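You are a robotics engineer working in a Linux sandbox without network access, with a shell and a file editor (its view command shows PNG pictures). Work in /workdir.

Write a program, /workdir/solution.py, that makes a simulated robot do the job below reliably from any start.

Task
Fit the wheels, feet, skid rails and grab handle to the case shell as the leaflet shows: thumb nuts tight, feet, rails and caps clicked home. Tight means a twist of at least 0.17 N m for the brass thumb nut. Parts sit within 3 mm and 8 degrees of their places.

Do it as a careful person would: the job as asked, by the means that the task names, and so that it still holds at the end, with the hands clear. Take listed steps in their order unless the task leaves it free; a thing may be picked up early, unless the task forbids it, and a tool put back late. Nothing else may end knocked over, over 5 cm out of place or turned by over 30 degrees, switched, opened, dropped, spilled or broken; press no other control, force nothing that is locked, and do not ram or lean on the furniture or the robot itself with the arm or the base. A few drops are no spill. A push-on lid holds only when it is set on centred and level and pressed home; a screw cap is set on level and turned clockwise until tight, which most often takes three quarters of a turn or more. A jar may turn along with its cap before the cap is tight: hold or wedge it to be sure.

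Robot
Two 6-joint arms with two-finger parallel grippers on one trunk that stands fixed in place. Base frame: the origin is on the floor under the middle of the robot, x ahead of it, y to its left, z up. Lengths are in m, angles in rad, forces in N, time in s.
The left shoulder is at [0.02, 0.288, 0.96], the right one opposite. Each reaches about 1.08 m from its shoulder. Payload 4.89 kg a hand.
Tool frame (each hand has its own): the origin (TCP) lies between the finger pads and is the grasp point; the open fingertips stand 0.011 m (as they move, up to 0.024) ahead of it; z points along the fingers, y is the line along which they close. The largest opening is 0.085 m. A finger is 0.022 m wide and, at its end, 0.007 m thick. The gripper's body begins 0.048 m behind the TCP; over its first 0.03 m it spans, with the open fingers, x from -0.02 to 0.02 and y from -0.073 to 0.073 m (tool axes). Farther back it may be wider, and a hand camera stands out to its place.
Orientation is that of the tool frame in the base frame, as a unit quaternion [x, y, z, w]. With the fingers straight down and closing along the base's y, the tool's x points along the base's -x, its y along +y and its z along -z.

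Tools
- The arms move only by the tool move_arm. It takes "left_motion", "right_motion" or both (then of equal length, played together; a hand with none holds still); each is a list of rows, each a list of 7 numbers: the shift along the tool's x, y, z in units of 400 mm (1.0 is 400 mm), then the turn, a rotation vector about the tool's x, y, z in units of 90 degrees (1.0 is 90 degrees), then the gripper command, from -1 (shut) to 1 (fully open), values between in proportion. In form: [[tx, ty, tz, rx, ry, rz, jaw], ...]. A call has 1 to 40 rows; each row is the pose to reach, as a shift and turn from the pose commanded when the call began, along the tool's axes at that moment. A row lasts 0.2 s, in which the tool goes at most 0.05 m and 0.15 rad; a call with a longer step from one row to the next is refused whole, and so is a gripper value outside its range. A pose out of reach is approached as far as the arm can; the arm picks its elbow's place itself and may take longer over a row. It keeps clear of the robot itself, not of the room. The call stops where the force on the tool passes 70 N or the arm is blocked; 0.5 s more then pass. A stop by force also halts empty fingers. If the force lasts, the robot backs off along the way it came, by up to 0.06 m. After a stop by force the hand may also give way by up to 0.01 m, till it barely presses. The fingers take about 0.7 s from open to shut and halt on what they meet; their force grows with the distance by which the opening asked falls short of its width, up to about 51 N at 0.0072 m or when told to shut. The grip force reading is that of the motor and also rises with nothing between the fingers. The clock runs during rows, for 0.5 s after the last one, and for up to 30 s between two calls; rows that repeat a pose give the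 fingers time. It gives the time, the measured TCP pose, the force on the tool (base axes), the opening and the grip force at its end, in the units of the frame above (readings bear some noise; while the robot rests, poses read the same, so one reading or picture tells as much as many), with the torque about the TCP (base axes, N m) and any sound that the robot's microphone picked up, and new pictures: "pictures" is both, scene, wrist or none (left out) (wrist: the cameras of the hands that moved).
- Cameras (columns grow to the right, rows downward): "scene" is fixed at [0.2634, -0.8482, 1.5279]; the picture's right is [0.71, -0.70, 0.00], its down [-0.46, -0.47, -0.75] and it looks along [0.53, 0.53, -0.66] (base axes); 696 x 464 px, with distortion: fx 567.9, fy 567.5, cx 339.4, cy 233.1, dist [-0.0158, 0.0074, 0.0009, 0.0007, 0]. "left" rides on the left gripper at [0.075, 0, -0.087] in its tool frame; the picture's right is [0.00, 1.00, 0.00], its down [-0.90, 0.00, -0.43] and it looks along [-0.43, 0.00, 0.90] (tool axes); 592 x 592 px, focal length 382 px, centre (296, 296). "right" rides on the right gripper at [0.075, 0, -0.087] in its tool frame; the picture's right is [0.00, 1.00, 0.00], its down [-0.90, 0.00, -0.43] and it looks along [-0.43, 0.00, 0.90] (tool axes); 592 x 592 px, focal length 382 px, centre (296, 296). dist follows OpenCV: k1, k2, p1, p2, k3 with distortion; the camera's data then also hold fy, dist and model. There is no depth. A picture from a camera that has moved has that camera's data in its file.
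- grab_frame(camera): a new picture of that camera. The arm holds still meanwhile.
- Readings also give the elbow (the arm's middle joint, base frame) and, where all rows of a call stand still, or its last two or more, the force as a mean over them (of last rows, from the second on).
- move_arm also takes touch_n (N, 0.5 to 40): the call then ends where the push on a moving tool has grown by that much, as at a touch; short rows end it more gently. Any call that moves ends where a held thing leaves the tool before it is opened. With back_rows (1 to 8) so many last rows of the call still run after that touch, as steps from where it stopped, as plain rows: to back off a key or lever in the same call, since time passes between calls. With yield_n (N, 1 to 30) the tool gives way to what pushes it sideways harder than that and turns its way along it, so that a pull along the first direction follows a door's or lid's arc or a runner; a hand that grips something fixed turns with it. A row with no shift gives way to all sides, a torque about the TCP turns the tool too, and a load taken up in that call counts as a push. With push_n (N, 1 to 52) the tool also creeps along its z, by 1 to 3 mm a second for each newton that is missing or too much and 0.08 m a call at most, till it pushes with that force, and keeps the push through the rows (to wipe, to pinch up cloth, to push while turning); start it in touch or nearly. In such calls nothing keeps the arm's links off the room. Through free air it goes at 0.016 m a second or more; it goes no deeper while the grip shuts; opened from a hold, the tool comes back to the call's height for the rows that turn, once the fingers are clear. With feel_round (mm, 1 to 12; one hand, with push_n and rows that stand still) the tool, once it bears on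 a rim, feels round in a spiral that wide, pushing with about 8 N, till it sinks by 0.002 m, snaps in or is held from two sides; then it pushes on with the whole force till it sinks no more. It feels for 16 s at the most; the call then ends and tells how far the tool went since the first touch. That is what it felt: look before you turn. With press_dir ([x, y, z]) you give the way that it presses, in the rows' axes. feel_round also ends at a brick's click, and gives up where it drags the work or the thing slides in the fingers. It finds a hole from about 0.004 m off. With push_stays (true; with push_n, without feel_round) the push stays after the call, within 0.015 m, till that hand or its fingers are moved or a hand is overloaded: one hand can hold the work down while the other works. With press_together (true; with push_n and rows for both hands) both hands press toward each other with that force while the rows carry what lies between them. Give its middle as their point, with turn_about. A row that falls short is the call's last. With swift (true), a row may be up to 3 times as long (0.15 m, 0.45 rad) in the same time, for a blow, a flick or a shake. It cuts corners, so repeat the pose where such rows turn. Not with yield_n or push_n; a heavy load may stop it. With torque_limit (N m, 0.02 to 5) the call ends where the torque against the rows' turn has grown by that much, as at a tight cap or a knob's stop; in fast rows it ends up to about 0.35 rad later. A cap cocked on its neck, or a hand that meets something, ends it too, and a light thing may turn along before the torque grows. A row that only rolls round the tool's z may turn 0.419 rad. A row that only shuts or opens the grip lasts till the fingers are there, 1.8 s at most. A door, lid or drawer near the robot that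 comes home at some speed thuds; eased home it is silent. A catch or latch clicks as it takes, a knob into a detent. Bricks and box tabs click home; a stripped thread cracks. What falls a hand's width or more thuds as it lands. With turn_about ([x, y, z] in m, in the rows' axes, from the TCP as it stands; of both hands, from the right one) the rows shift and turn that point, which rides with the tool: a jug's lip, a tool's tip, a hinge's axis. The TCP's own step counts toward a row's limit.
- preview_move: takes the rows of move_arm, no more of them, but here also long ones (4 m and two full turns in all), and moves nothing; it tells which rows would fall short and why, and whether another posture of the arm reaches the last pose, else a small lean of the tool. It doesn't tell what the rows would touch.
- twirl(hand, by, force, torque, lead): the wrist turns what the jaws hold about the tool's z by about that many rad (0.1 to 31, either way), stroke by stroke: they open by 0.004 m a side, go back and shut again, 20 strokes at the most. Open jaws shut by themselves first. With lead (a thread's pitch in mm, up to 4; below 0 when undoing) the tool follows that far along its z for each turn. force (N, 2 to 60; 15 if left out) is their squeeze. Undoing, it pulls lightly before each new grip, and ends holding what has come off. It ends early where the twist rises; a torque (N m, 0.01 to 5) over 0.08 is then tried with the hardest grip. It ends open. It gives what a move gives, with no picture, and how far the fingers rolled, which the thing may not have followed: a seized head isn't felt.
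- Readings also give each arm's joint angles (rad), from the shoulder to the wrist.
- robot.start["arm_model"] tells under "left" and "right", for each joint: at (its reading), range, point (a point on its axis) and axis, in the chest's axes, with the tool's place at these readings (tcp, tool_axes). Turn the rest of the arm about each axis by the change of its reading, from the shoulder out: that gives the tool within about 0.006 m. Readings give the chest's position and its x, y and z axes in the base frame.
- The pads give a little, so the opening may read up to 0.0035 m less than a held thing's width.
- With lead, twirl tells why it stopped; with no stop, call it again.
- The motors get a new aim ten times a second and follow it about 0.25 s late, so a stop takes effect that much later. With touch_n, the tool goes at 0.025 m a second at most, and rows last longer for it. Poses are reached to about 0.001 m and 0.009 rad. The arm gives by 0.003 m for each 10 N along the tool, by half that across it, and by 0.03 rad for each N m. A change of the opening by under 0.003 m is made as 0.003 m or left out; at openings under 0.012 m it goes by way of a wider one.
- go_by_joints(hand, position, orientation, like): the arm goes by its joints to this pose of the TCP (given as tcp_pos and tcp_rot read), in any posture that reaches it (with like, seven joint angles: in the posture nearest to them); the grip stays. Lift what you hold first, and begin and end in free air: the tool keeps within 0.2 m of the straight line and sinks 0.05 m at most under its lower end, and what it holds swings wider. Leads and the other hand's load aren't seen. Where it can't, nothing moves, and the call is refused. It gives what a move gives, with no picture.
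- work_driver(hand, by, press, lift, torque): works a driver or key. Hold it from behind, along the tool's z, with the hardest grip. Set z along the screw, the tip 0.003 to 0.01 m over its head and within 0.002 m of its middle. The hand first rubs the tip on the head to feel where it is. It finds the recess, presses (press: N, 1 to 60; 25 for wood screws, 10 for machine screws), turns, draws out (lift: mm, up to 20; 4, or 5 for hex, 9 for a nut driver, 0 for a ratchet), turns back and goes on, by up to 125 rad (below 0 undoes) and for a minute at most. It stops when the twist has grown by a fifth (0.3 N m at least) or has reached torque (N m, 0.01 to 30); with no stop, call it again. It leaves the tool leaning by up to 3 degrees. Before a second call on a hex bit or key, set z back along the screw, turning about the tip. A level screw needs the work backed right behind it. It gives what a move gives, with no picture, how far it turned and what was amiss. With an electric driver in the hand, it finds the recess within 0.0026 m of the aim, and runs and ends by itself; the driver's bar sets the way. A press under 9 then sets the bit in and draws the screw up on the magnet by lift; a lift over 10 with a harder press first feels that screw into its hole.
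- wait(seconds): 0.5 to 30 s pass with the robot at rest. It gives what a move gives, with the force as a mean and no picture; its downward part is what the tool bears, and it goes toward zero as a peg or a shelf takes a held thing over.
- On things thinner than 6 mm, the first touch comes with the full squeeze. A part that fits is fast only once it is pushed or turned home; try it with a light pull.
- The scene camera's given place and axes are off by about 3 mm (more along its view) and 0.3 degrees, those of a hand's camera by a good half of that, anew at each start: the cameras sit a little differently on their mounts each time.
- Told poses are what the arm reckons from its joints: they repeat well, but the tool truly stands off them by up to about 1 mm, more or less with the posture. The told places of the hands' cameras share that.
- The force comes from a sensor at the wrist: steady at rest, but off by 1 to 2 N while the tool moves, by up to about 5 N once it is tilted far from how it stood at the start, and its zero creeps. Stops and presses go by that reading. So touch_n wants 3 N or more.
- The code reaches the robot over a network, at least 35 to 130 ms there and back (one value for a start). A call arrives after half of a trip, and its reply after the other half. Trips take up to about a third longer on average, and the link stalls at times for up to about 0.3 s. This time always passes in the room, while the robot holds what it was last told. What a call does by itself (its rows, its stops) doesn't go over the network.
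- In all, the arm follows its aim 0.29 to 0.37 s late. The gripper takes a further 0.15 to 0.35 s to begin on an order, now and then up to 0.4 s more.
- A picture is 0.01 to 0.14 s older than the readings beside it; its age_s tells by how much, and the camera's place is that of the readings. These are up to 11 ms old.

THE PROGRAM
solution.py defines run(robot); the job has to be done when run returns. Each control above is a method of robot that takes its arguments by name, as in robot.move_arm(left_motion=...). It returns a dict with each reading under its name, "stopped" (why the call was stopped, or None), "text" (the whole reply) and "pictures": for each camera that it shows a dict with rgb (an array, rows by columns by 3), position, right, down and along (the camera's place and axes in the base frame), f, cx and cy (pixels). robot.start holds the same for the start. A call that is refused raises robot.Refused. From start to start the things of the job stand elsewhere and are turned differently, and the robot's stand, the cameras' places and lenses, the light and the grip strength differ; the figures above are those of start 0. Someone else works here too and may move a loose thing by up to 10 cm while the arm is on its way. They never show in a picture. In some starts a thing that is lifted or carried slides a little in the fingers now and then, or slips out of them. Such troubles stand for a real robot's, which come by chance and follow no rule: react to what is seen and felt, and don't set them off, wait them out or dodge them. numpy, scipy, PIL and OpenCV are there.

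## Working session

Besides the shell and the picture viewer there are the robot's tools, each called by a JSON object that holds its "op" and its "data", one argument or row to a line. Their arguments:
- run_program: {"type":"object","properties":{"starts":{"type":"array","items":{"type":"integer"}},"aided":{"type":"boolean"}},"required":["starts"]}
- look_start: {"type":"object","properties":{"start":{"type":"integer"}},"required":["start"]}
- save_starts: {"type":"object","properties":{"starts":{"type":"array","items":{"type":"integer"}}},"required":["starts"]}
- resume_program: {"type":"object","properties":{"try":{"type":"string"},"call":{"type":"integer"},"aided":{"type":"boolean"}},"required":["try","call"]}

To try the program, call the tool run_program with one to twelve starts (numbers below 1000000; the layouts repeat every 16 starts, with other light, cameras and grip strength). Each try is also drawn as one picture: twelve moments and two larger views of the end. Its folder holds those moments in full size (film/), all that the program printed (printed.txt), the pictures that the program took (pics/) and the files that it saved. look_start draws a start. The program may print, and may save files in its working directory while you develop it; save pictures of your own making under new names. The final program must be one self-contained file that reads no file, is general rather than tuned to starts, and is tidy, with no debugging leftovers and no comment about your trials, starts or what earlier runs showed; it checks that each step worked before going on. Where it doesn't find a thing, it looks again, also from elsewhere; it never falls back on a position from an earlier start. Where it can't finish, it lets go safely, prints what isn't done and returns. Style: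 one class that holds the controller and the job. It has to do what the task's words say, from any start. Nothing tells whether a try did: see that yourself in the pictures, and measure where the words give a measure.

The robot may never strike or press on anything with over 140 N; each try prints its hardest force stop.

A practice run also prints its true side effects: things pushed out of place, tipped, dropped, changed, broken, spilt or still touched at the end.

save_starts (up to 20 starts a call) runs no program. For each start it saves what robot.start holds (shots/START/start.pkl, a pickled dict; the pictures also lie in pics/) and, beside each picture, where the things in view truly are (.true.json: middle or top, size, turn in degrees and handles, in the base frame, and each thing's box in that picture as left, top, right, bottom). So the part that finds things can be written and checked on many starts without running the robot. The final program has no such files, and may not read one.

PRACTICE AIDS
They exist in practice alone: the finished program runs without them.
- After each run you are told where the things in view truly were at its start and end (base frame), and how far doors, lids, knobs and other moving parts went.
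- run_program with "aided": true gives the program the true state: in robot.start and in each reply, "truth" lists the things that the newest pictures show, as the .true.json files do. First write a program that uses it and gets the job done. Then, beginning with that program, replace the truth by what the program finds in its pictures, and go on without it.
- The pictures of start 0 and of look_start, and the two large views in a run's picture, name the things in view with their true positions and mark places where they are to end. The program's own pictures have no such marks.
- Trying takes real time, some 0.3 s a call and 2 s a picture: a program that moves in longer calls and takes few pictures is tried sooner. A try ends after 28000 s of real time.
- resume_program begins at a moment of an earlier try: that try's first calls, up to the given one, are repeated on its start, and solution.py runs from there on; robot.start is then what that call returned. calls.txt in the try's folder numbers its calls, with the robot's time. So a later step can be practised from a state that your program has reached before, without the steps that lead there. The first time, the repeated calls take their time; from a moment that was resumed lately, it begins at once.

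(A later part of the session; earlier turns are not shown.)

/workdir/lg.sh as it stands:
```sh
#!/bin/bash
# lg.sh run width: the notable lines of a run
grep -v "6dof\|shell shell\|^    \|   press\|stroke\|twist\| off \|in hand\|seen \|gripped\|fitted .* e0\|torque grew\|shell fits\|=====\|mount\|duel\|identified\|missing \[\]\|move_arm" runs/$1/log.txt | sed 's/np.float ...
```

{"op": "run_program", "data": {
  "starts": [64,65,67,68,72,75,77,80,82,83],
  "aided": true
}}

```text
start 64: the program ran to its end; ended at 1652 s after 360 calls; force stops 0; side effects: none; picture: runs/035_start64/film.png
truly, at the start (base frame, m): teal case shell middle [0.907, -0.183, 0.785], turned -93.0 degrees; black wheel housing middle [0.708, 0.015, 0.759], turned -161.0 degrees; orange case wheel middle [0.957, -0.427, 0.78], turned 172.0 degrees; grey axle keeper middle [0.959, 0.15, 0.759], turned -99.0 degrees; black wheel housing middle [0.716, 0.251, 0.759], turned 113.0 degrees; orange case wheel middle [0.945, -0.516, 0.78], turned 172.0 degrees; grey axle keeper middle [0.945, 0.062, 0.759], turned -99.0 degrees; black grab handle middle [0.667, -0.395, 0.757], turned -97.0 degrees; black case foot middle [0.75, -0.462, 0.754], turned -80.0 degrees; grey skid rail middle [0.99, 0.239, 0.748], turned 81.0 degrees; red handle cap middle [0.679, -0.255, 0.747], turned 143.0 degrees; black case foot middle [0.909, -0.697, 0.754], turned -151.0 degrees; grey skid rail middle [0.773, 0.353, 0.748], turned -128.0 degrees; red handle cap middle [0.815, -0.414, 0.747], turned 22.0 degrees; brass thumb nut middle [0.681, -0.161, 0.746], turned -82.0 degrees; brass thumb nut middle [0.861, -0.569, 0.746], turned -159.0 degrees
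truly, at the end (base frame, m): teal case shell middle [0.753, -0.146, 0.785], turned -105.0 degrees; black wheel housing middle [0.745, -0.283, 0.799], turned 75.0 degrees; orange case wheel middle [0.816, -0.023, 0.814], turned 165.0 degrees; grey axle keeper middle [0.88, 0.033, 0.752], turned -112.0 degrees; black wheel housing middle [0.816, -0.023, 0.799], turned 74.0 degrees; orange case wheel middle [0.746, -0.284, 0.814], turned 165.0 degrees; grey axle keeper middle [0.728, 0.24, 0.742], turned -89.0 degrees; black grab handle middle [0.667, -0.395, 0.757], turned -97.0 degrees; black case foot middle [0.75, -0.462, 0.754], turned -80.0 degrees; grey skid rail middle [0.99, 0.239, 0.748], turned 81.0 degrees; red handle cap middle [0.776, -0.623, 0.747], turned 112.0 degrees; black case foot middle [0.909, -0.697, 0.754], turned -151.0 degrees; grey skid rail middle [0.773, 0.353, 0.748], turned -128.0 degrees; red handle cap middle [0.815, -0.414, 0.747], turned 22.0 degrees; brass thumb nut middle [0.696, -0.687, 0.746], turned -127.0 degrees; brass thumb nut middle [0.861, -0.569, 0.746], turned -159.0 degrees
DROP keeper [0.87 0.03 0.87]
Setback: dropped on purpose
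Setback: no way to bring the keeper to its seat
Setback: no way to bring the keeper to its seat
Setback: no way to bring the keeper to its seat
Setback: no way to bring the keeper to its seat
Setback: no way to bring the keeper to its seat
Setback: no way to bring the keeper to its seat
Setback: no way to bring the keeper to its seat
Setback: no way to bring the keeper to its seat
Setback: no way to bring the keeper to its seat
Setback: no way to bring the keeper to its seat
Setback: no way to bring the keeper to its seat
Setback: no way to bring the keeper to its seat
Setback: no way to bring the keeper to its seat
Setback: no way to bring the keeper to its seat
Setback: no way to bring the keeper to its seat
Setback: no way to bring the keeper to its seat
Setback: no way to bring the keeper to its seat
Setback: no way to bring the keeper to its seat
Not fitted: 2 x keeper, 4 x thumb nut, 2 x foot, 2 x rail, 1 x handle,

start 65: the program ran to its end; ended at 2072 s after 632 calls; force stops 0; side effects: none; picture: runs/035_start65/film.png
truly, at the start (base frame, m): teal case shell middle [0.827, -0.063, 0.785], turned 86.0 degrees; black wheel housing middle [0.799, 0.168, 0.759], turned 93.0 degrees; orange case wheel middle [0.968, -0.313, 0.78], turned 166.0 degrees; grey axle keeper middle [0.954, 0.268, 0.759], turned -90.0 degrees; black wheel housing middle [0.771, 0.267, 0.759], turned -98.0 degrees; orange case wheel middle [0.946, -0.401, 0.78], turned 166.0 degrees; grey axle keeper middle [0.954, 0.178, 0.759], turned -90.0 degrees; black grab handle middle [0.725, -0.356, 0.757], turned -82.0 degrees; black case foot middle [0.827, -0.287, 0.754], turned -162.0 degrees; grey skid rail middle [1.019, 0.386, 0.748], turned 72.0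 degrees; red handle cap middle [0.961, -0.514, 0.747], turned -10.0 degrees; black case foot middle [0.844, -0.361, 0.754], turned 142.0 degrees; grey skid rail middle [0.844, 0.442, 0.748], turned 97.0 degrees; red handle cap middle [0.826, -0.42, 0.747], turned -164.0 degrees; brass thumb nut middle [1.096, -0.429, 0.746], turned 162.0 degrees; brass thumb nut middle [0.869, -0.445, 0.746], turned -91.0 degrees
truly, at the end (base frame, m): teal case shell middle [0.77, -0.064, 0.785], turned 85.0 degrees; black wheel housing middle [0.73, -0.196, 0.799], turned -95.0 degrees; orange case wheel middle [0.754, 0.073, 0.814], turned 175.0 degrees; grey axle keeper middle [0.754, 0.073, 0.821], turned -95.0 degrees; black wheel housing middle [0.755, 0.073, 0.799], turned -95.0 degrees; orange case wheel middle [0.73, -0.195, 0.814], turned -5.0 degrees; grey axle keeper middle [0.73, -0.196, 0.821], turned -95.0 degrees; black grab handle middle [0.838, -0.069, 0.797], turned 85.0 degrees; black case foot middle [0.858, 0.064, 0.813], turned 170.0 degrees; grey skid rail middle [0.736, -0.133, 0.788], turned 85.0 degrees; red handle cap middle [0.833, -0.124, 0.794], turned 45.0 degrees; black case foot middle [0.834, -0.205, 0.813], turned -80.0 degrees; grey skid rail middle [0.749, 0.01, 0.788], turned 85.0 degrees; red handle cap middle [0.843, -0.016, 0.794], turned -62.0 degrees; brass thumb nut middle [0.806, 0.068, 0.83], turned 140.0 degrees; brass thumb nut middle [0.678, -0.191, 0.83], turned 93.0 degrees
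DROP wheel [ 0.84 -0.26  0.89]
Setback: dropped on purpose
DROP keeper [0.95 0.27 0.84]
Setback: dropped on purpose
DROP handle [ 0.83 -0.12  0.86]
Setback: dropped on purpose
All parts are fitted.

start 67: the program ran to its end; ended at 2032 s after 623 calls; force stops 0; side effects: none; picture: runs/035_start67/film.png
truly, at the start (base frame, m): teal case shell middle [0.807, -0.113, 0.785], turned -87.0 degrees; black wheel housing middle [0.723, 0.142, 0.759], turned -86.0 degrees; orange case wheel middle [0.878, -0.349, 0.78], turned 178.0 degrees; grey axle keeper middle [0.894, 0.218, 0.759], turned -90.0 degrees; black wheel housing middle [0.713, 0.222, 0.759], turned -102.0 degrees; orange case wheel middle [0.875, -0.439, 0.78], turned 178.0 degrees; grey axle keeper middle [0.893, 0.128, 0.759], turned -90.0 degrees; black grab handle middle [0.753, -0.44, 0.757], turned 135.0 degrees; black case foot middle [0.976, -0.199, 0.754], turned -106.0 degrees; grey skid rail middle [0.95, 0.337, 0.748], turned -116.0 degrees; red handle cap middle [0.654, -0.314, 0.747], turned 74.0 degrees; black case foot middle [1.03, -0.54, 0.754], turned -53.0 degrees; grey skid rail middle [0.734, 0.349, 0.748], turned 33.0 degrees; red handle cap middle [0.754, -0.324, 0.747], turned -115.0 degrees; brass thumb nut middle [0.783, -0.565, 0.746], turned -18.0 degrees; brass thumb nut middle [0.719, -0.545, 0.746], turned -30.0 degrees
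truly, at the end (base frame, m): teal case shell middle [0.73, -0.112, 0.785], turned -98.0 degrees; black wheel housing middle [0.739, -0.249, 0.799], turned -98.0 degrees; orange case wheel middle [0.738, -0.249, 0.814], turned -8.0 degrees; grey axle keeper middle [0.776, 0.017, 0.821], turned -98.0 degrees; black wheel housing middle [0.777, 0.017, 0.799], turned -98.0 degrees; orange case wheel middle [0.776, 0.017, 0.814], turned 172.0 degrees; grey axle keeper middle [0.739, -0.249, 0.821], turned -98.0 degrees; black grab handle middle [0.662, -0.103, 0.797], turned 82.0 degrees; black case foot middle [0.636, -0.235, 0.813], turned -173.0 degrees; grey skid rail middle [0.747, -0.187, 0.788], turned -98.0 degrees; red handle cap middle [0.655, -0.156, 0.794], turned 107.0 degrees; black case foot middle [0.673, 0.032, 0.813], turned -102.0 degrees; grey skid rail middle [0.768, -0.045, 0.788], turned 82.0 degrees; red handle cap middle [0.67, -0.049, 0.794], turned -20.0 degrees; brass thumb nut middle [0.725, 0.025, 0.83], turned -165.0 degrees; brass thumb nut middle [0.79, -0.257, 0.83], turned 167.0 degrees
DROP keeper [0.89 0.22 0.85]
Setback: dropped on purpose
DROP handle [ 0.71 -0.27  0.88]
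Setback: dropped on purpose
DROP handle [ 0.75 -0.26  0.88]
Setback: dropped on purpose
All parts are fitted.

start 68: the program ran to its end; ended at 1903 s after 645 calls; force stops 0; side effects: none; picture: runs/035_start68/film.png
truly, at the start (base frame, m): teal case shell middle [0.85, -0.046, 0.785], turned -84.0 degrees; black wheel housing middle [0.674, -0.049, 0.759], turned 0.0 degrees; orange case wheel middle [0.943, -0.309, 0.78], turned -174.0 degrees; grey axle keeper middle [0.91, 0.285, 0.759], turned -90.0 degrees; black wheel housing middle [1.002, 0.37, 0.759], turned 86.0 degrees; orange case wheel middle [0.952, -0.398, 0.78], turned -174.0 degrees; grey axle keeper middle [0.91, 0.195, 0.759], turned -90.0 degrees; black grab handle middle [0.743, -0.544, 0.757], turned 58.0 degrees; black case foot middle [0.834, -0.479, 0.754], turned -115.0 degrees; grey skid rail middle [0.739, 0.312, 0.748], turned -69.0 degrees; red handle cap middle [1.002, -0.233, 0.747], turned -98.0 degrees; black case foot middle [1.04, -0.416, 0.754], turned 85.0 degrees; grey skid rail middle [0.776, 0.421, 0.748], turned -98.0 degrees; red handle cap middle [0.691, -0.353, 0.747], turned -83.0 degrees; brass thumb nut middle [0.703, -0.149, 0.746], turned -174.0 degrees; brass thumb nut middle [0.75, -0.406, 0.746], turned 106.0 degrees
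truly, at the end (base frame, m): teal case shell middle [0.731, -0.071, 0.785], turned -88.0 degrees; black wheel housing middle [0.756, 0.065, 0.799], turned 91.0 degrees; orange case wheel middle [0.756, 0.065, 0.814], turned -178.0 degrees; grey axle keeper middle [0.755, 0.065, 0.821], turned -89.0 degrees; black wheel housing middle [0.763, -0.205, 0.799], turned 92.0 degrees; orange case wheel middle [0.763, -0.205, 0.814], turned -178.0 degrees; grey axle keeper middle [0.764, -0.205, 0.821], turned -88.0 degrees; black grab handle middle [0.664, -0.072, 0.797], turned 92.0 degrees; black case foot middle [0.651, 0.062, 0.813], turned 103.0 degrees; grey skid rail middle [0.757, 0.002, 0.788], turned -88.0 degrees; red handle cap middle [0.665, -0.127, 0.794], turned -34.0 degrees; black case foot middle [0.66, -0.208, 0.813], turned -84.0 degrees; grey skid rail middle [0.762, -0.142, 0.788], turned -88.0 degrees; red handle cap middle [0.662, -0.019, 0.795], turned 26.0 degrees; brass thumb nut middle [0.815, -0.203, 0.83], turned -42.0 degrees; brass thumb nut middle [0.703, 0.064, 0.83], turned -54.0 degrees
Setback: the shell is not where it was
DROP wheel [ 0.93 -0.28  0.89]
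Setback: dropped on purpose
DROP keeper [0.85 0.19 0.88]
Setback: dropped on purpose
DROP handle [ 0.74 -0.54  0.88]
Setback: dropped on purpose
The cap was pressed fully down, but no click was heard.
All parts are fitted.

start 72: the program ran to its end; ended at 2189 s after 698 calls; force stops 0; side effects: none; picture: runs/035_start72/film.png
truly, at the start (base frame, m): teal case shell middle [0.819, -0.041, 0.785], turned -90.0 degrees; black wheel housing middle [0.738, 0.194, 0.759], turned -65.0 degrees; orange case wheel middle [1.0, -0.31, 0.78], turned 177.0 degrees; grey axle keeper middle [0.92, 0.312, 0.759], turned -68.0 degrees; black wheel housing middle [0.673, -0.035, 0.759], turned 176.0 degrees; orange case wheel middle [0.996, -0.4, 0.78], turned 177.0 degrees; grey axle keeper middle [0.953, 0.229, 0.759], turned -68.0 degrees; black grab handle middle [0.681, -0.221, 0.757], turned -88.0 degrees; black case foot middle [0.984, -0.199, 0.754], turned 67.0 degrees; grey skid rail middle [0.759, 0.322, 0.748], turned 65.0 degrees; red handle cap middle [0.678, -0.483, 0.747], turned 127.0 degrees; black case foot middle [0.869, -0.568, 0.754], turned 169.0 degrees; grey skid rail middle [0.868, 0.417, 0.748], turned -82.0 degrees; red handle cap middle [0.73, -0.378, 0.747], turned 71.0 degrees; brass thumb nut middle [0.816, -0.439, 0.746], turned 67.0 degrees; brass thumb nut middle [0.839, -0.319, 0.746], turned 128.0 degrees
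truly, at the end (base frame, m): teal case shell middle [0.72, -0.06, 0.785], turned -92.0 degrees; black wheel housing middle [0.753, 0.074, 0.799], turned -92.0 degrees; orange case wheel middle [0.753, 0.074, 0.814], turned 178.0 degrees; grey axle keeper middle [0.752, 0.074, 0.821], turned -92.0 degrees; black wheel housing middle [0.743, -0.196, 0.799], turned 88.0 degrees; orange case wheel middle [0.743, -0.196, 0.814], turned 178.0 degrees; grey axle keeper middle [0.742, -0.196, 0.821], turned -92.0 degrees; black grab handle middle [0.652, -0.057, 0.797], turned -92.0 degrees; black case foot middle [0.649, 0.078, 0.813], turned -81.0 degrees; grey skid rail middle [0.745, -0.133, 0.788], turned 88.0 degrees; red handle cap middle [0.654, -0.004, 0.794], turned -130.0 degrees; black case foot middle [0.639, -0.192, 0.813], turned 99.0 degrees; grey skid rail middle [0.75, 0.011, 0.788], turned -92.0 degrees; red handle cap middle [0.65, -0.111, 0.794], turned 172.0 degrees; brass thumb nut middle [0.701, 0.076, 0.83], turned -97.0 degrees; brass thumb nut middle [0.795, -0.198, 0.83], turned -50.0 degrees
DROP keeper [0.92 0.31 0.84]
Setback: dropped on purpose
Setback: a part slipped from the right hand
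Setback: the thumb nut is not at its seat
DROP handle [ 0.77 -0.35  0.88]
Setback: dropped on purpose
DROP handle [ 0.76 -0.28  0.88]
Setback: dropped on purpose
All parts are fitted.

start 75: the program ran to its end; ended at 1959 s after 660 calls; force stops 0; side effects: none; picture: runs/035_start75/film.png
truly, at the start (base frame, m): teal case shell middle [0.82, -0.16, 0.785], turned -90.0 degrees; black wheel housing middle [0.713, 0.368, 0.759], turned 32.0 degrees; orange case wheel middle [0.925, -0.435, 0.78], turned 178.0 degrees; grey axle keeper middle [0.899, 0.213, 0.759], turned -90.0 degrees; black wheel housing middle [0.745, 0.092, 0.759], turned -177.0 degrees; orange case wheel middle [0.922, -0.525, 0.78], turned 178.0 degrees; grey axle keeper middle [0.898, 0.123, 0.759], turned -90.0 degrees; black grab handle middle [0.719, -0.544, 0.757], turned 30.0 degrees; black case foot middle [0.986, -0.323, 0.754], turned -142.0 degrees; grey skid rail middle [0.725, 0.23, 0.748], turned 118.0 degrees; red handle cap middle [0.66, -0.183, 0.747], turned -161.0 degrees; black case foot middle [0.772, -0.666, 0.754], turned 142.0 degrees; grey skid rail middle [0.85, 0.348, 0.748], turned 87.0 degrees; red handle cap middle [0.655, -0.421, 0.747], turned 54.0 degrees; brass thumb nut middle [0.996, -0.438, 0.746], turned -49.0 degrees; brass thumb nut middle [0.911, -0.603, 0.746], turned 90.0 degrees
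truly, at the end (base frame, m): teal case shell middle [0.72, -0.121, 0.785], turned -92.0 degrees; black wheel housing middle [0.754, 0.012, 0.799], turned -92.0 degrees; orange case wheel middle [0.743, -0.256, 0.814], turned 178.0 degrees; grey axle keeper middle [0.753, 0.012, 0.821], turned -92.0 degrees; black wheel housing middle [0.743, -0.256, 0.799], turned 88.0 degrees; orange case wheel middle [0.754, 0.012, 0.814], turned 178.0 degrees; grey axle keeper middle [0.743, -0.257, 0.821], turned -92.0 degrees; black grab handle middle [0.653, -0.118, 0.797], turned 88.0 degrees; grey skid rail middle [0.746, -0.194, 0.788], turned -92.0 degrees; red handle cap middle [0.65, -0.173, 0.794], turned 85.0 degrees; black case foot middle [0.64, -0.253, 0.813], turned 93.0 degrees; grey skid rail middle [0.751, -0.05, 0.788], turned 88.0 degrees; brass thumb nut middle [0.805, 0.011, 0.83], turned -75.0 degrees; brass thumb nut middle [0.691, -0.255, 0.829], turned 163.0 degrees
DROP wheel [ 0.93 -0.44  0.86]
Setback: dropped on purpose
DROP keeper [0.9  0.22 0.84]
Setback: dropped on purpose
DROP handle [ 0.7  -0.23  0.88]
Setback: dropped on purpose
DROP handle [ 0.69 -0.17  0.84]
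Setback: dropped on purpose
All parts are fitted.

start 77: the program ran to its end; ended at 2079 s after 707 calls; force stops 0; side effects: none; picture: runs/035_start77/film.png
truly, at the start (base frame, m): teal case shell middle [0.866, -0.052, 0.785], turned -93.0 degrees; black wheel housing middle [0.792, 0.167, 0.759], turned -84.0 degrees; orange case wheel middle [0.994, -0.316, 0.78], turned 174.0 degrees; grey axle keeper middle [1.013, 0.287, 0.759], turned -84.0 degrees; black wheel housing middle [0.815, 0.247, 0.759], turned -83.0 degrees; orange case wheel middle [0.984, -0.406, 0.78], turned 174.0 degrees; grey axle keeper middle [1.023, 0.197, 0.759], turned -84.0 degrees; black grab handle middle [0.705, -0.374, 0.757], turned 100.0 degrees; black case foot middle [0.702, -0.167, 0.754], turned 32.0 degrees; grey skid rail middle [0.745, 0.4, 0.748], turned -87.0 degrees; red handle cap middle [0.807, -0.53, 0.747], turned 175.0 degrees; black case foot middle [1.076, -0.13, 0.754], turned 83.0 degrees; grey skid rail middle [0.813, 0.314, 0.748], turned -94.0 degrees; red handle cap middle [0.761, -0.504, 0.747], turned 53.0 degrees; brass thumb nut middle [0.717, 0.027, 0.746], turned -167.0 degrees; brass thumb nut middle [0.846, -0.41, 0.746], turned 44.0 degrees
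truly, at the end (base frame, m): teal case shell middle [0.771, -0.011, 0.785], turned -95.0 degrees; black wheel housing middle [0.788, -0.148, 0.799], turned -95.0 degrees; orange case wheel middle [0.788, -0.148, 0.814], turned 175.0 degrees; grey axle keeper middle [0.81, 0.121, 0.821], turned -95.0 degrees; black wheel housing middle [0.81, 0.121, 0.799], turned -95.0 degrees; orange case wheel middle [0.811, 0.12, 0.814], turned -5.0 degrees; grey axle keeper middle [0.787, -0.148, 0.821], turned -95.0 degrees; black grab handle middle [0.703, -0.005, 0.797], turned -95.0 degrees; black case foot middle [0.684, -0.139, 0.813], turned 115.0 degrees; grey skid rail middle [0.805, 0.058, 0.788], turned -95.0 degrees; red handle cap middle [0.708, 0.048, 0.794], turned -84.0 degrees; black case foot middle [0.707, 0.13, 0.813], turned 162.0 degrees; grey skid rail middle [0.793, -0.085, 0.788], turned -94.0 degrees; red handle cap middle [0.699, -0.059, 0.794], turned 151.0 degrees; brass thumb nut middle [0.758, 0.125, 0.83], turned -149.0 degrees; brass thumb nut middle [0.862, 0.117, 0.83], turned 17.0 degrees
DROP wheel [ 0.79 -0.15  0.88]
Setback: dropped on purpose
DROP keeper [0.97 0.22 0.88]
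Setback: dropped on purpose
DROP handle [ 0.71 -0.37  0.88]
Setback: dropped on purpose
All parts are fitted.

start 80: the program ran to its end; ended at 1977 s after 644 calls; force stops 0; side effects: none; picture: runs/035_start80/film.png
truly, at the start (base frame, m): teal case shell middle [0.907, -0.183, 0.785], turned -93.0 degrees; black wheel housing middle [0.708, 0.015, 0.759], turned -161.0 degrees; orange case wheel middle [0.957, -0.427, 0.78], turned 172.0 degrees; grey axle keeper middle [0.959, 0.15, 0.759], turned -99.0 degrees; black wheel housing middle [0.716, 0.251, 0.759], turned 113.0 degrees; orange case wheel middle [0.945, -0.516, 0.78], turned 172.0 degrees; grey axle keeper middle [0.945, 0.062, 0.759], turned -99.0 degrees; black grab handle middle [0.667, -0.395, 0.757], turned -97.0 degrees; black case foot middle [0.75, -0.462, 0.754], turned -80.0 degrees; grey skid rail middle [0.99, 0.239, 0.748], turned 81.0 degrees; red handle cap middle [0.679, -0.255, 0.747], turned 143.0 degrees; black case foot middle [0.909, -0.697, 0.754], turned -151.0 degrees; grey skid rail middle [0.773, 0.353, 0.748], turned -128.0 degrees; red handle cap middle [0.815, -0.414, 0.747], turned 22.0 degrees; brass thumb nut middle [0.681, -0.161, 0.746], turned -82.0 degrees; brass thumb nut middle [0.861, -0.569, 0.746], turned -159.0 degrees
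truly, at the end (base frame, m): teal case shell middle [0.749, -0.144, 0.785], turned -105.0 degrees; black wheel housing middle [0.739, -0.281, 0.799], turned 75.0 degrees; orange case wheel middle [0.74, -0.28, 0.814], turned 165.0 degrees; grey axle keeper middle [0.811, -0.021, 0.821], turned -105.0 degrees; black wheel housing middle [0.812, -0.021, 0.799], turned 74.0 degrees; orange case wheel middle [0.812, -0.021, 0.814], turned -15.0 degrees; grey axle keeper middle [0.739, -0.281, 0.821], turned -105.0 degrees; black grab handle middle [0.684, -0.126, 0.797], turned 75.0 degrees; black case foot middle [0.64, -0.254, 0.813], turned 90.0 degrees; grey skid rail middle [0.757, -0.22, 0.788], turned 74.0 degrees; red handle cap middle [0.697, -0.074, 0.794], turned -141.0 degrees; black case foot middle [0.711, 0.007, 0.813], turned 105.0 degrees; grey skid rail middle [0.795, -0.082, 0.788], turned -106.0 degrees; red handle cap middle [0.669, -0.178, 0.794], turned 113.0 degrees; brass thumb nut middle [0.69, -0.267, 0.83], turned 56.0 degrees; brass thumb nut middle [0.861, -0.035, 0.83], turned 28.0 degrees
DROP wheel [ 0.8  -0.32  0.89]
Setback: dropped on purpose
DROP keeper [0.96 0.15 0.84]
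Setback: dropped on purpose
Setback: the thumb nut has moved
DROP handle [ 0.69 -0.2   0.88]
Setback: dropped on purpose
All parts are fitted.

start 82: the program ran to its end; ended at 2015 s after 665 calls; force stops 0; side effects: none; picture: runs/035_start82/film.png
truly, at the start (base frame, m): teal case shell middle [0.816, 0.004, 0.785], turned -9.0 degrees; black wheel housing middle [0.726, 0.239, 0.759], turned -105.0 degrees; orange case wheel middle [1.052, -0.233, 0.78], turned -179.0 degrees; grey axle keeper middle [0.911, 0.303, 0.759], turned -84.0 degrees; black wheel housing middle [0.907, 0.404, 0.759], turned 91.0 degrees; orange case wheel middle [1.054, -0.323, 0.78], turned -179.0 degrees; grey axle keeper middle [0.921, 0.213, 0.759], turned -84.0 degrees; black grab handle middle [0.725, -0.344, 0.757], turned 89.0 degrees; black case foot middle [0.828, -0.371, 0.754], turned 21.0 degrees; grey skid rail middle [0.681, 0.339, 0.748], turned 72.0 degrees; red handle cap middle [0.675, -0.162, 0.747], turned -101.0 degrees; black case foot middle [0.844, -0.225, 0.754], turned -137.0 degrees; grey skid rail middle [0.714, 0.469, 0.748], turned 64.0 degrees; red handle cap middle [0.918, -0.223, 0.747], turned -8.0 degrees; brass thumb nut middle [0.909, -0.495, 0.746], turned -101.0 degrees; brass thumb nut middle [0.953, -0.36, 0.746], turned 79.0 degrees
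truly, at the end (base frame, m): teal case shell middle [0.718, 0.064, 0.785], turned -87.0 degrees; black wheel housing middle [0.751, -0.069, 0.799], turned -87.0 degrees; orange case wheel middle [0.739, 0.2, 0.814], turned -178.0 degrees; grey axle keeper middle [0.752, -0.07, 0.821], turned -87.0 degrees; black wheel housing middle [0.739, 0.2, 0.799], turned -87.0 degrees; orange case wheel middle [0.751, -0.07, 0.814], turned -177.0 degrees; grey axle keeper middle [0.739, 0.199, 0.821], turned -87.0 degrees; black grab handle middle [0.65, 0.061, 0.797], turned -88.0 degrees; black case foot middle [0.636, 0.195, 0.813], turned -114.0 degrees; grey skid rail middle [0.749, -0.007, 0.788], turned 92.0 degrees; red handle cap middle [0.648, 0.115, 0.794], turned -24.0 degrees; black case foot middle [0.648, -0.074, 0.813], turned 106.0 degrees; grey skid rail middle [0.743, 0.137, 0.788], turned 93.0 degrees; red handle cap middle [0.652, 0.007, 0.794], turned 85.0 degrees; brass thumb nut middle [0.804, -0.067, 0.83], turned 103.0 degrees; brass thumb nut middle [0.688, 0.198, 0.83], turned -95.0 degrees
DROP wheel [ 1.03 -0.29  0.88]
Setback: dropped on purpose
DROP keeper [0.87 0.27 0.88]
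Setback: dropped on purpose
DROP handle [ 0.69 -0.04  0.88]
Setback: dropped on purpose
DROP handle [0.67 0.01 0.85]
Setback: dropped on purpose
All parts are fitted.

start 83: the program ran to its end; ended at 1918 s after 381 calls; force stops 0; side effects: none; picture: runs/035_start83/film.png
truly, at the start (base frame, m): teal case shell middle [0.807, -0.113, 0.785], turned -87.0 degrees; black wheel housing middle [0.723, 0.142, 0.759], turned -86.0 degrees; orange case wheel middle [0.878, -0.349, 0.78], turned 178.0 degrees; grey axle keeper middle [0.894, 0.218, 0.759], turned -90.0 degrees; black wheel housing middle [0.713, 0.222, 0.759], turned -102.0 degrees; orange case wheel middle [0.875, -0.439, 0.78], turned 178.0 degrees; grey axle keeper middle [0.893, 0.128, 0.759], turned -90.0 degrees; black grab handle middle [0.753, -0.44, 0.757], turned 135.0 degrees; black case foot middle [0.976, -0.199, 0.754], turned -106.0 degrees; grey skid rail middle [0.95, 0.337, 0.748], turned -116.0 degrees; red handle cap middle [0.654, -0.314, 0.747], turned 74.0 degrees; black case foot middle [1.03, -0.54, 0.754], turned -53.0 degrees; grey skid rail middle [0.734, 0.349, 0.748], turned 33.0 degrees; red handle cap middle [0.754, -0.324, 0.747], turned -115.0 degrees; brass thumb nut middle [0.783, -0.565, 0.746], turned -18.0 degrees; brass thumb nut middle [0.719, -0.545, 0.746], turned -30.0 degrees
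truly, at the end (base frame, m): teal case shell middle [0.732, -0.113, 0.785], turned -98.0 degrees; black wheel housing middle [0.741, -0.25, 0.799], turned -98.0 degrees; orange case wheel middle [0.779, 0.017, 0.814], turned -8.0 degrees; grey axle keeper middle [0.827, 0.068, 0.742], turned -98.0 degrees; black wheel housing middle [0.779, 0.017, 0.799], turned -99.0 degrees; orange case wheel middle [0.741, -0.249, 0.814], turned 172.0 degrees; grey axle keeper middle [0.779, 0.017, 0.821], turned -98.0 degrees; black grab handle middle [0.753, -0.44, 0.757], turned 135.0 degrees; black case foot middle [0.976, -0.199, 0.754], turned -106.0 degrees; grey skid rail middle [0.95, 0.337, 0.748], turned -116.0 degrees; red handle cap middle [0.654, -0.314, 0.747], turned 74.0 degrees; black case foot middle [1.03, -0.54, 0.754], turned -53.0 degrees; grey skid rail middle [0.734, 0.349, 0.748], turned 33.0 degrees; red handle cap middle [0.754, -0.324, 0.747], turned -115.0 degrees; brass thumb nut middle [0.783, -0.565, 0.746], turned -18.0 degrees; brass thumb nut middle [0.719, -0.545, 0.746], turned -30.0 degrees
DROP wheel [ 0.74 -0.25  0.88]
Setback: dropped on purpose
DROP keeper [0.82 0.08 0.87]
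Setback: dropped on purpose
Setback: no way to bring the keeper to its seat
Setback: no way to bring the keeper to its seat
Setback: no way to bring the keeper to its seat
Setback: no way to bring the keeper to its seat
Setback: no way to bring the keeper to its seat
Setback: no way to bring the keeper to its seat
Setback: no way to bring the keeper to its seat
Setback: no way to bring the keeper to its seat
Setback: no way to bring the keeper to its seat
Setback: no way to bring the keeper to its seat
Setback: no way to bring the keeper to its seat
Setback: no way to bring the keeper to its seat
Setback: no way to bring the keeper to its seat
Setback: no way to bring the keeper to its seat
Setback: no way to bring the keeper to its seat
Setback: no way to bring the keeper to its seat
Setback: no way to bring the keeper to its seat
Setback: no way to bring the keeper to its seat
Setback: no way to bring the keeper to its seat
Setback: no way to bring the keeper to its seat
Not fitted: 1 x keeper, 4 x thumb nut, 2 x foot, 2 x rail, 1 x handle,
```

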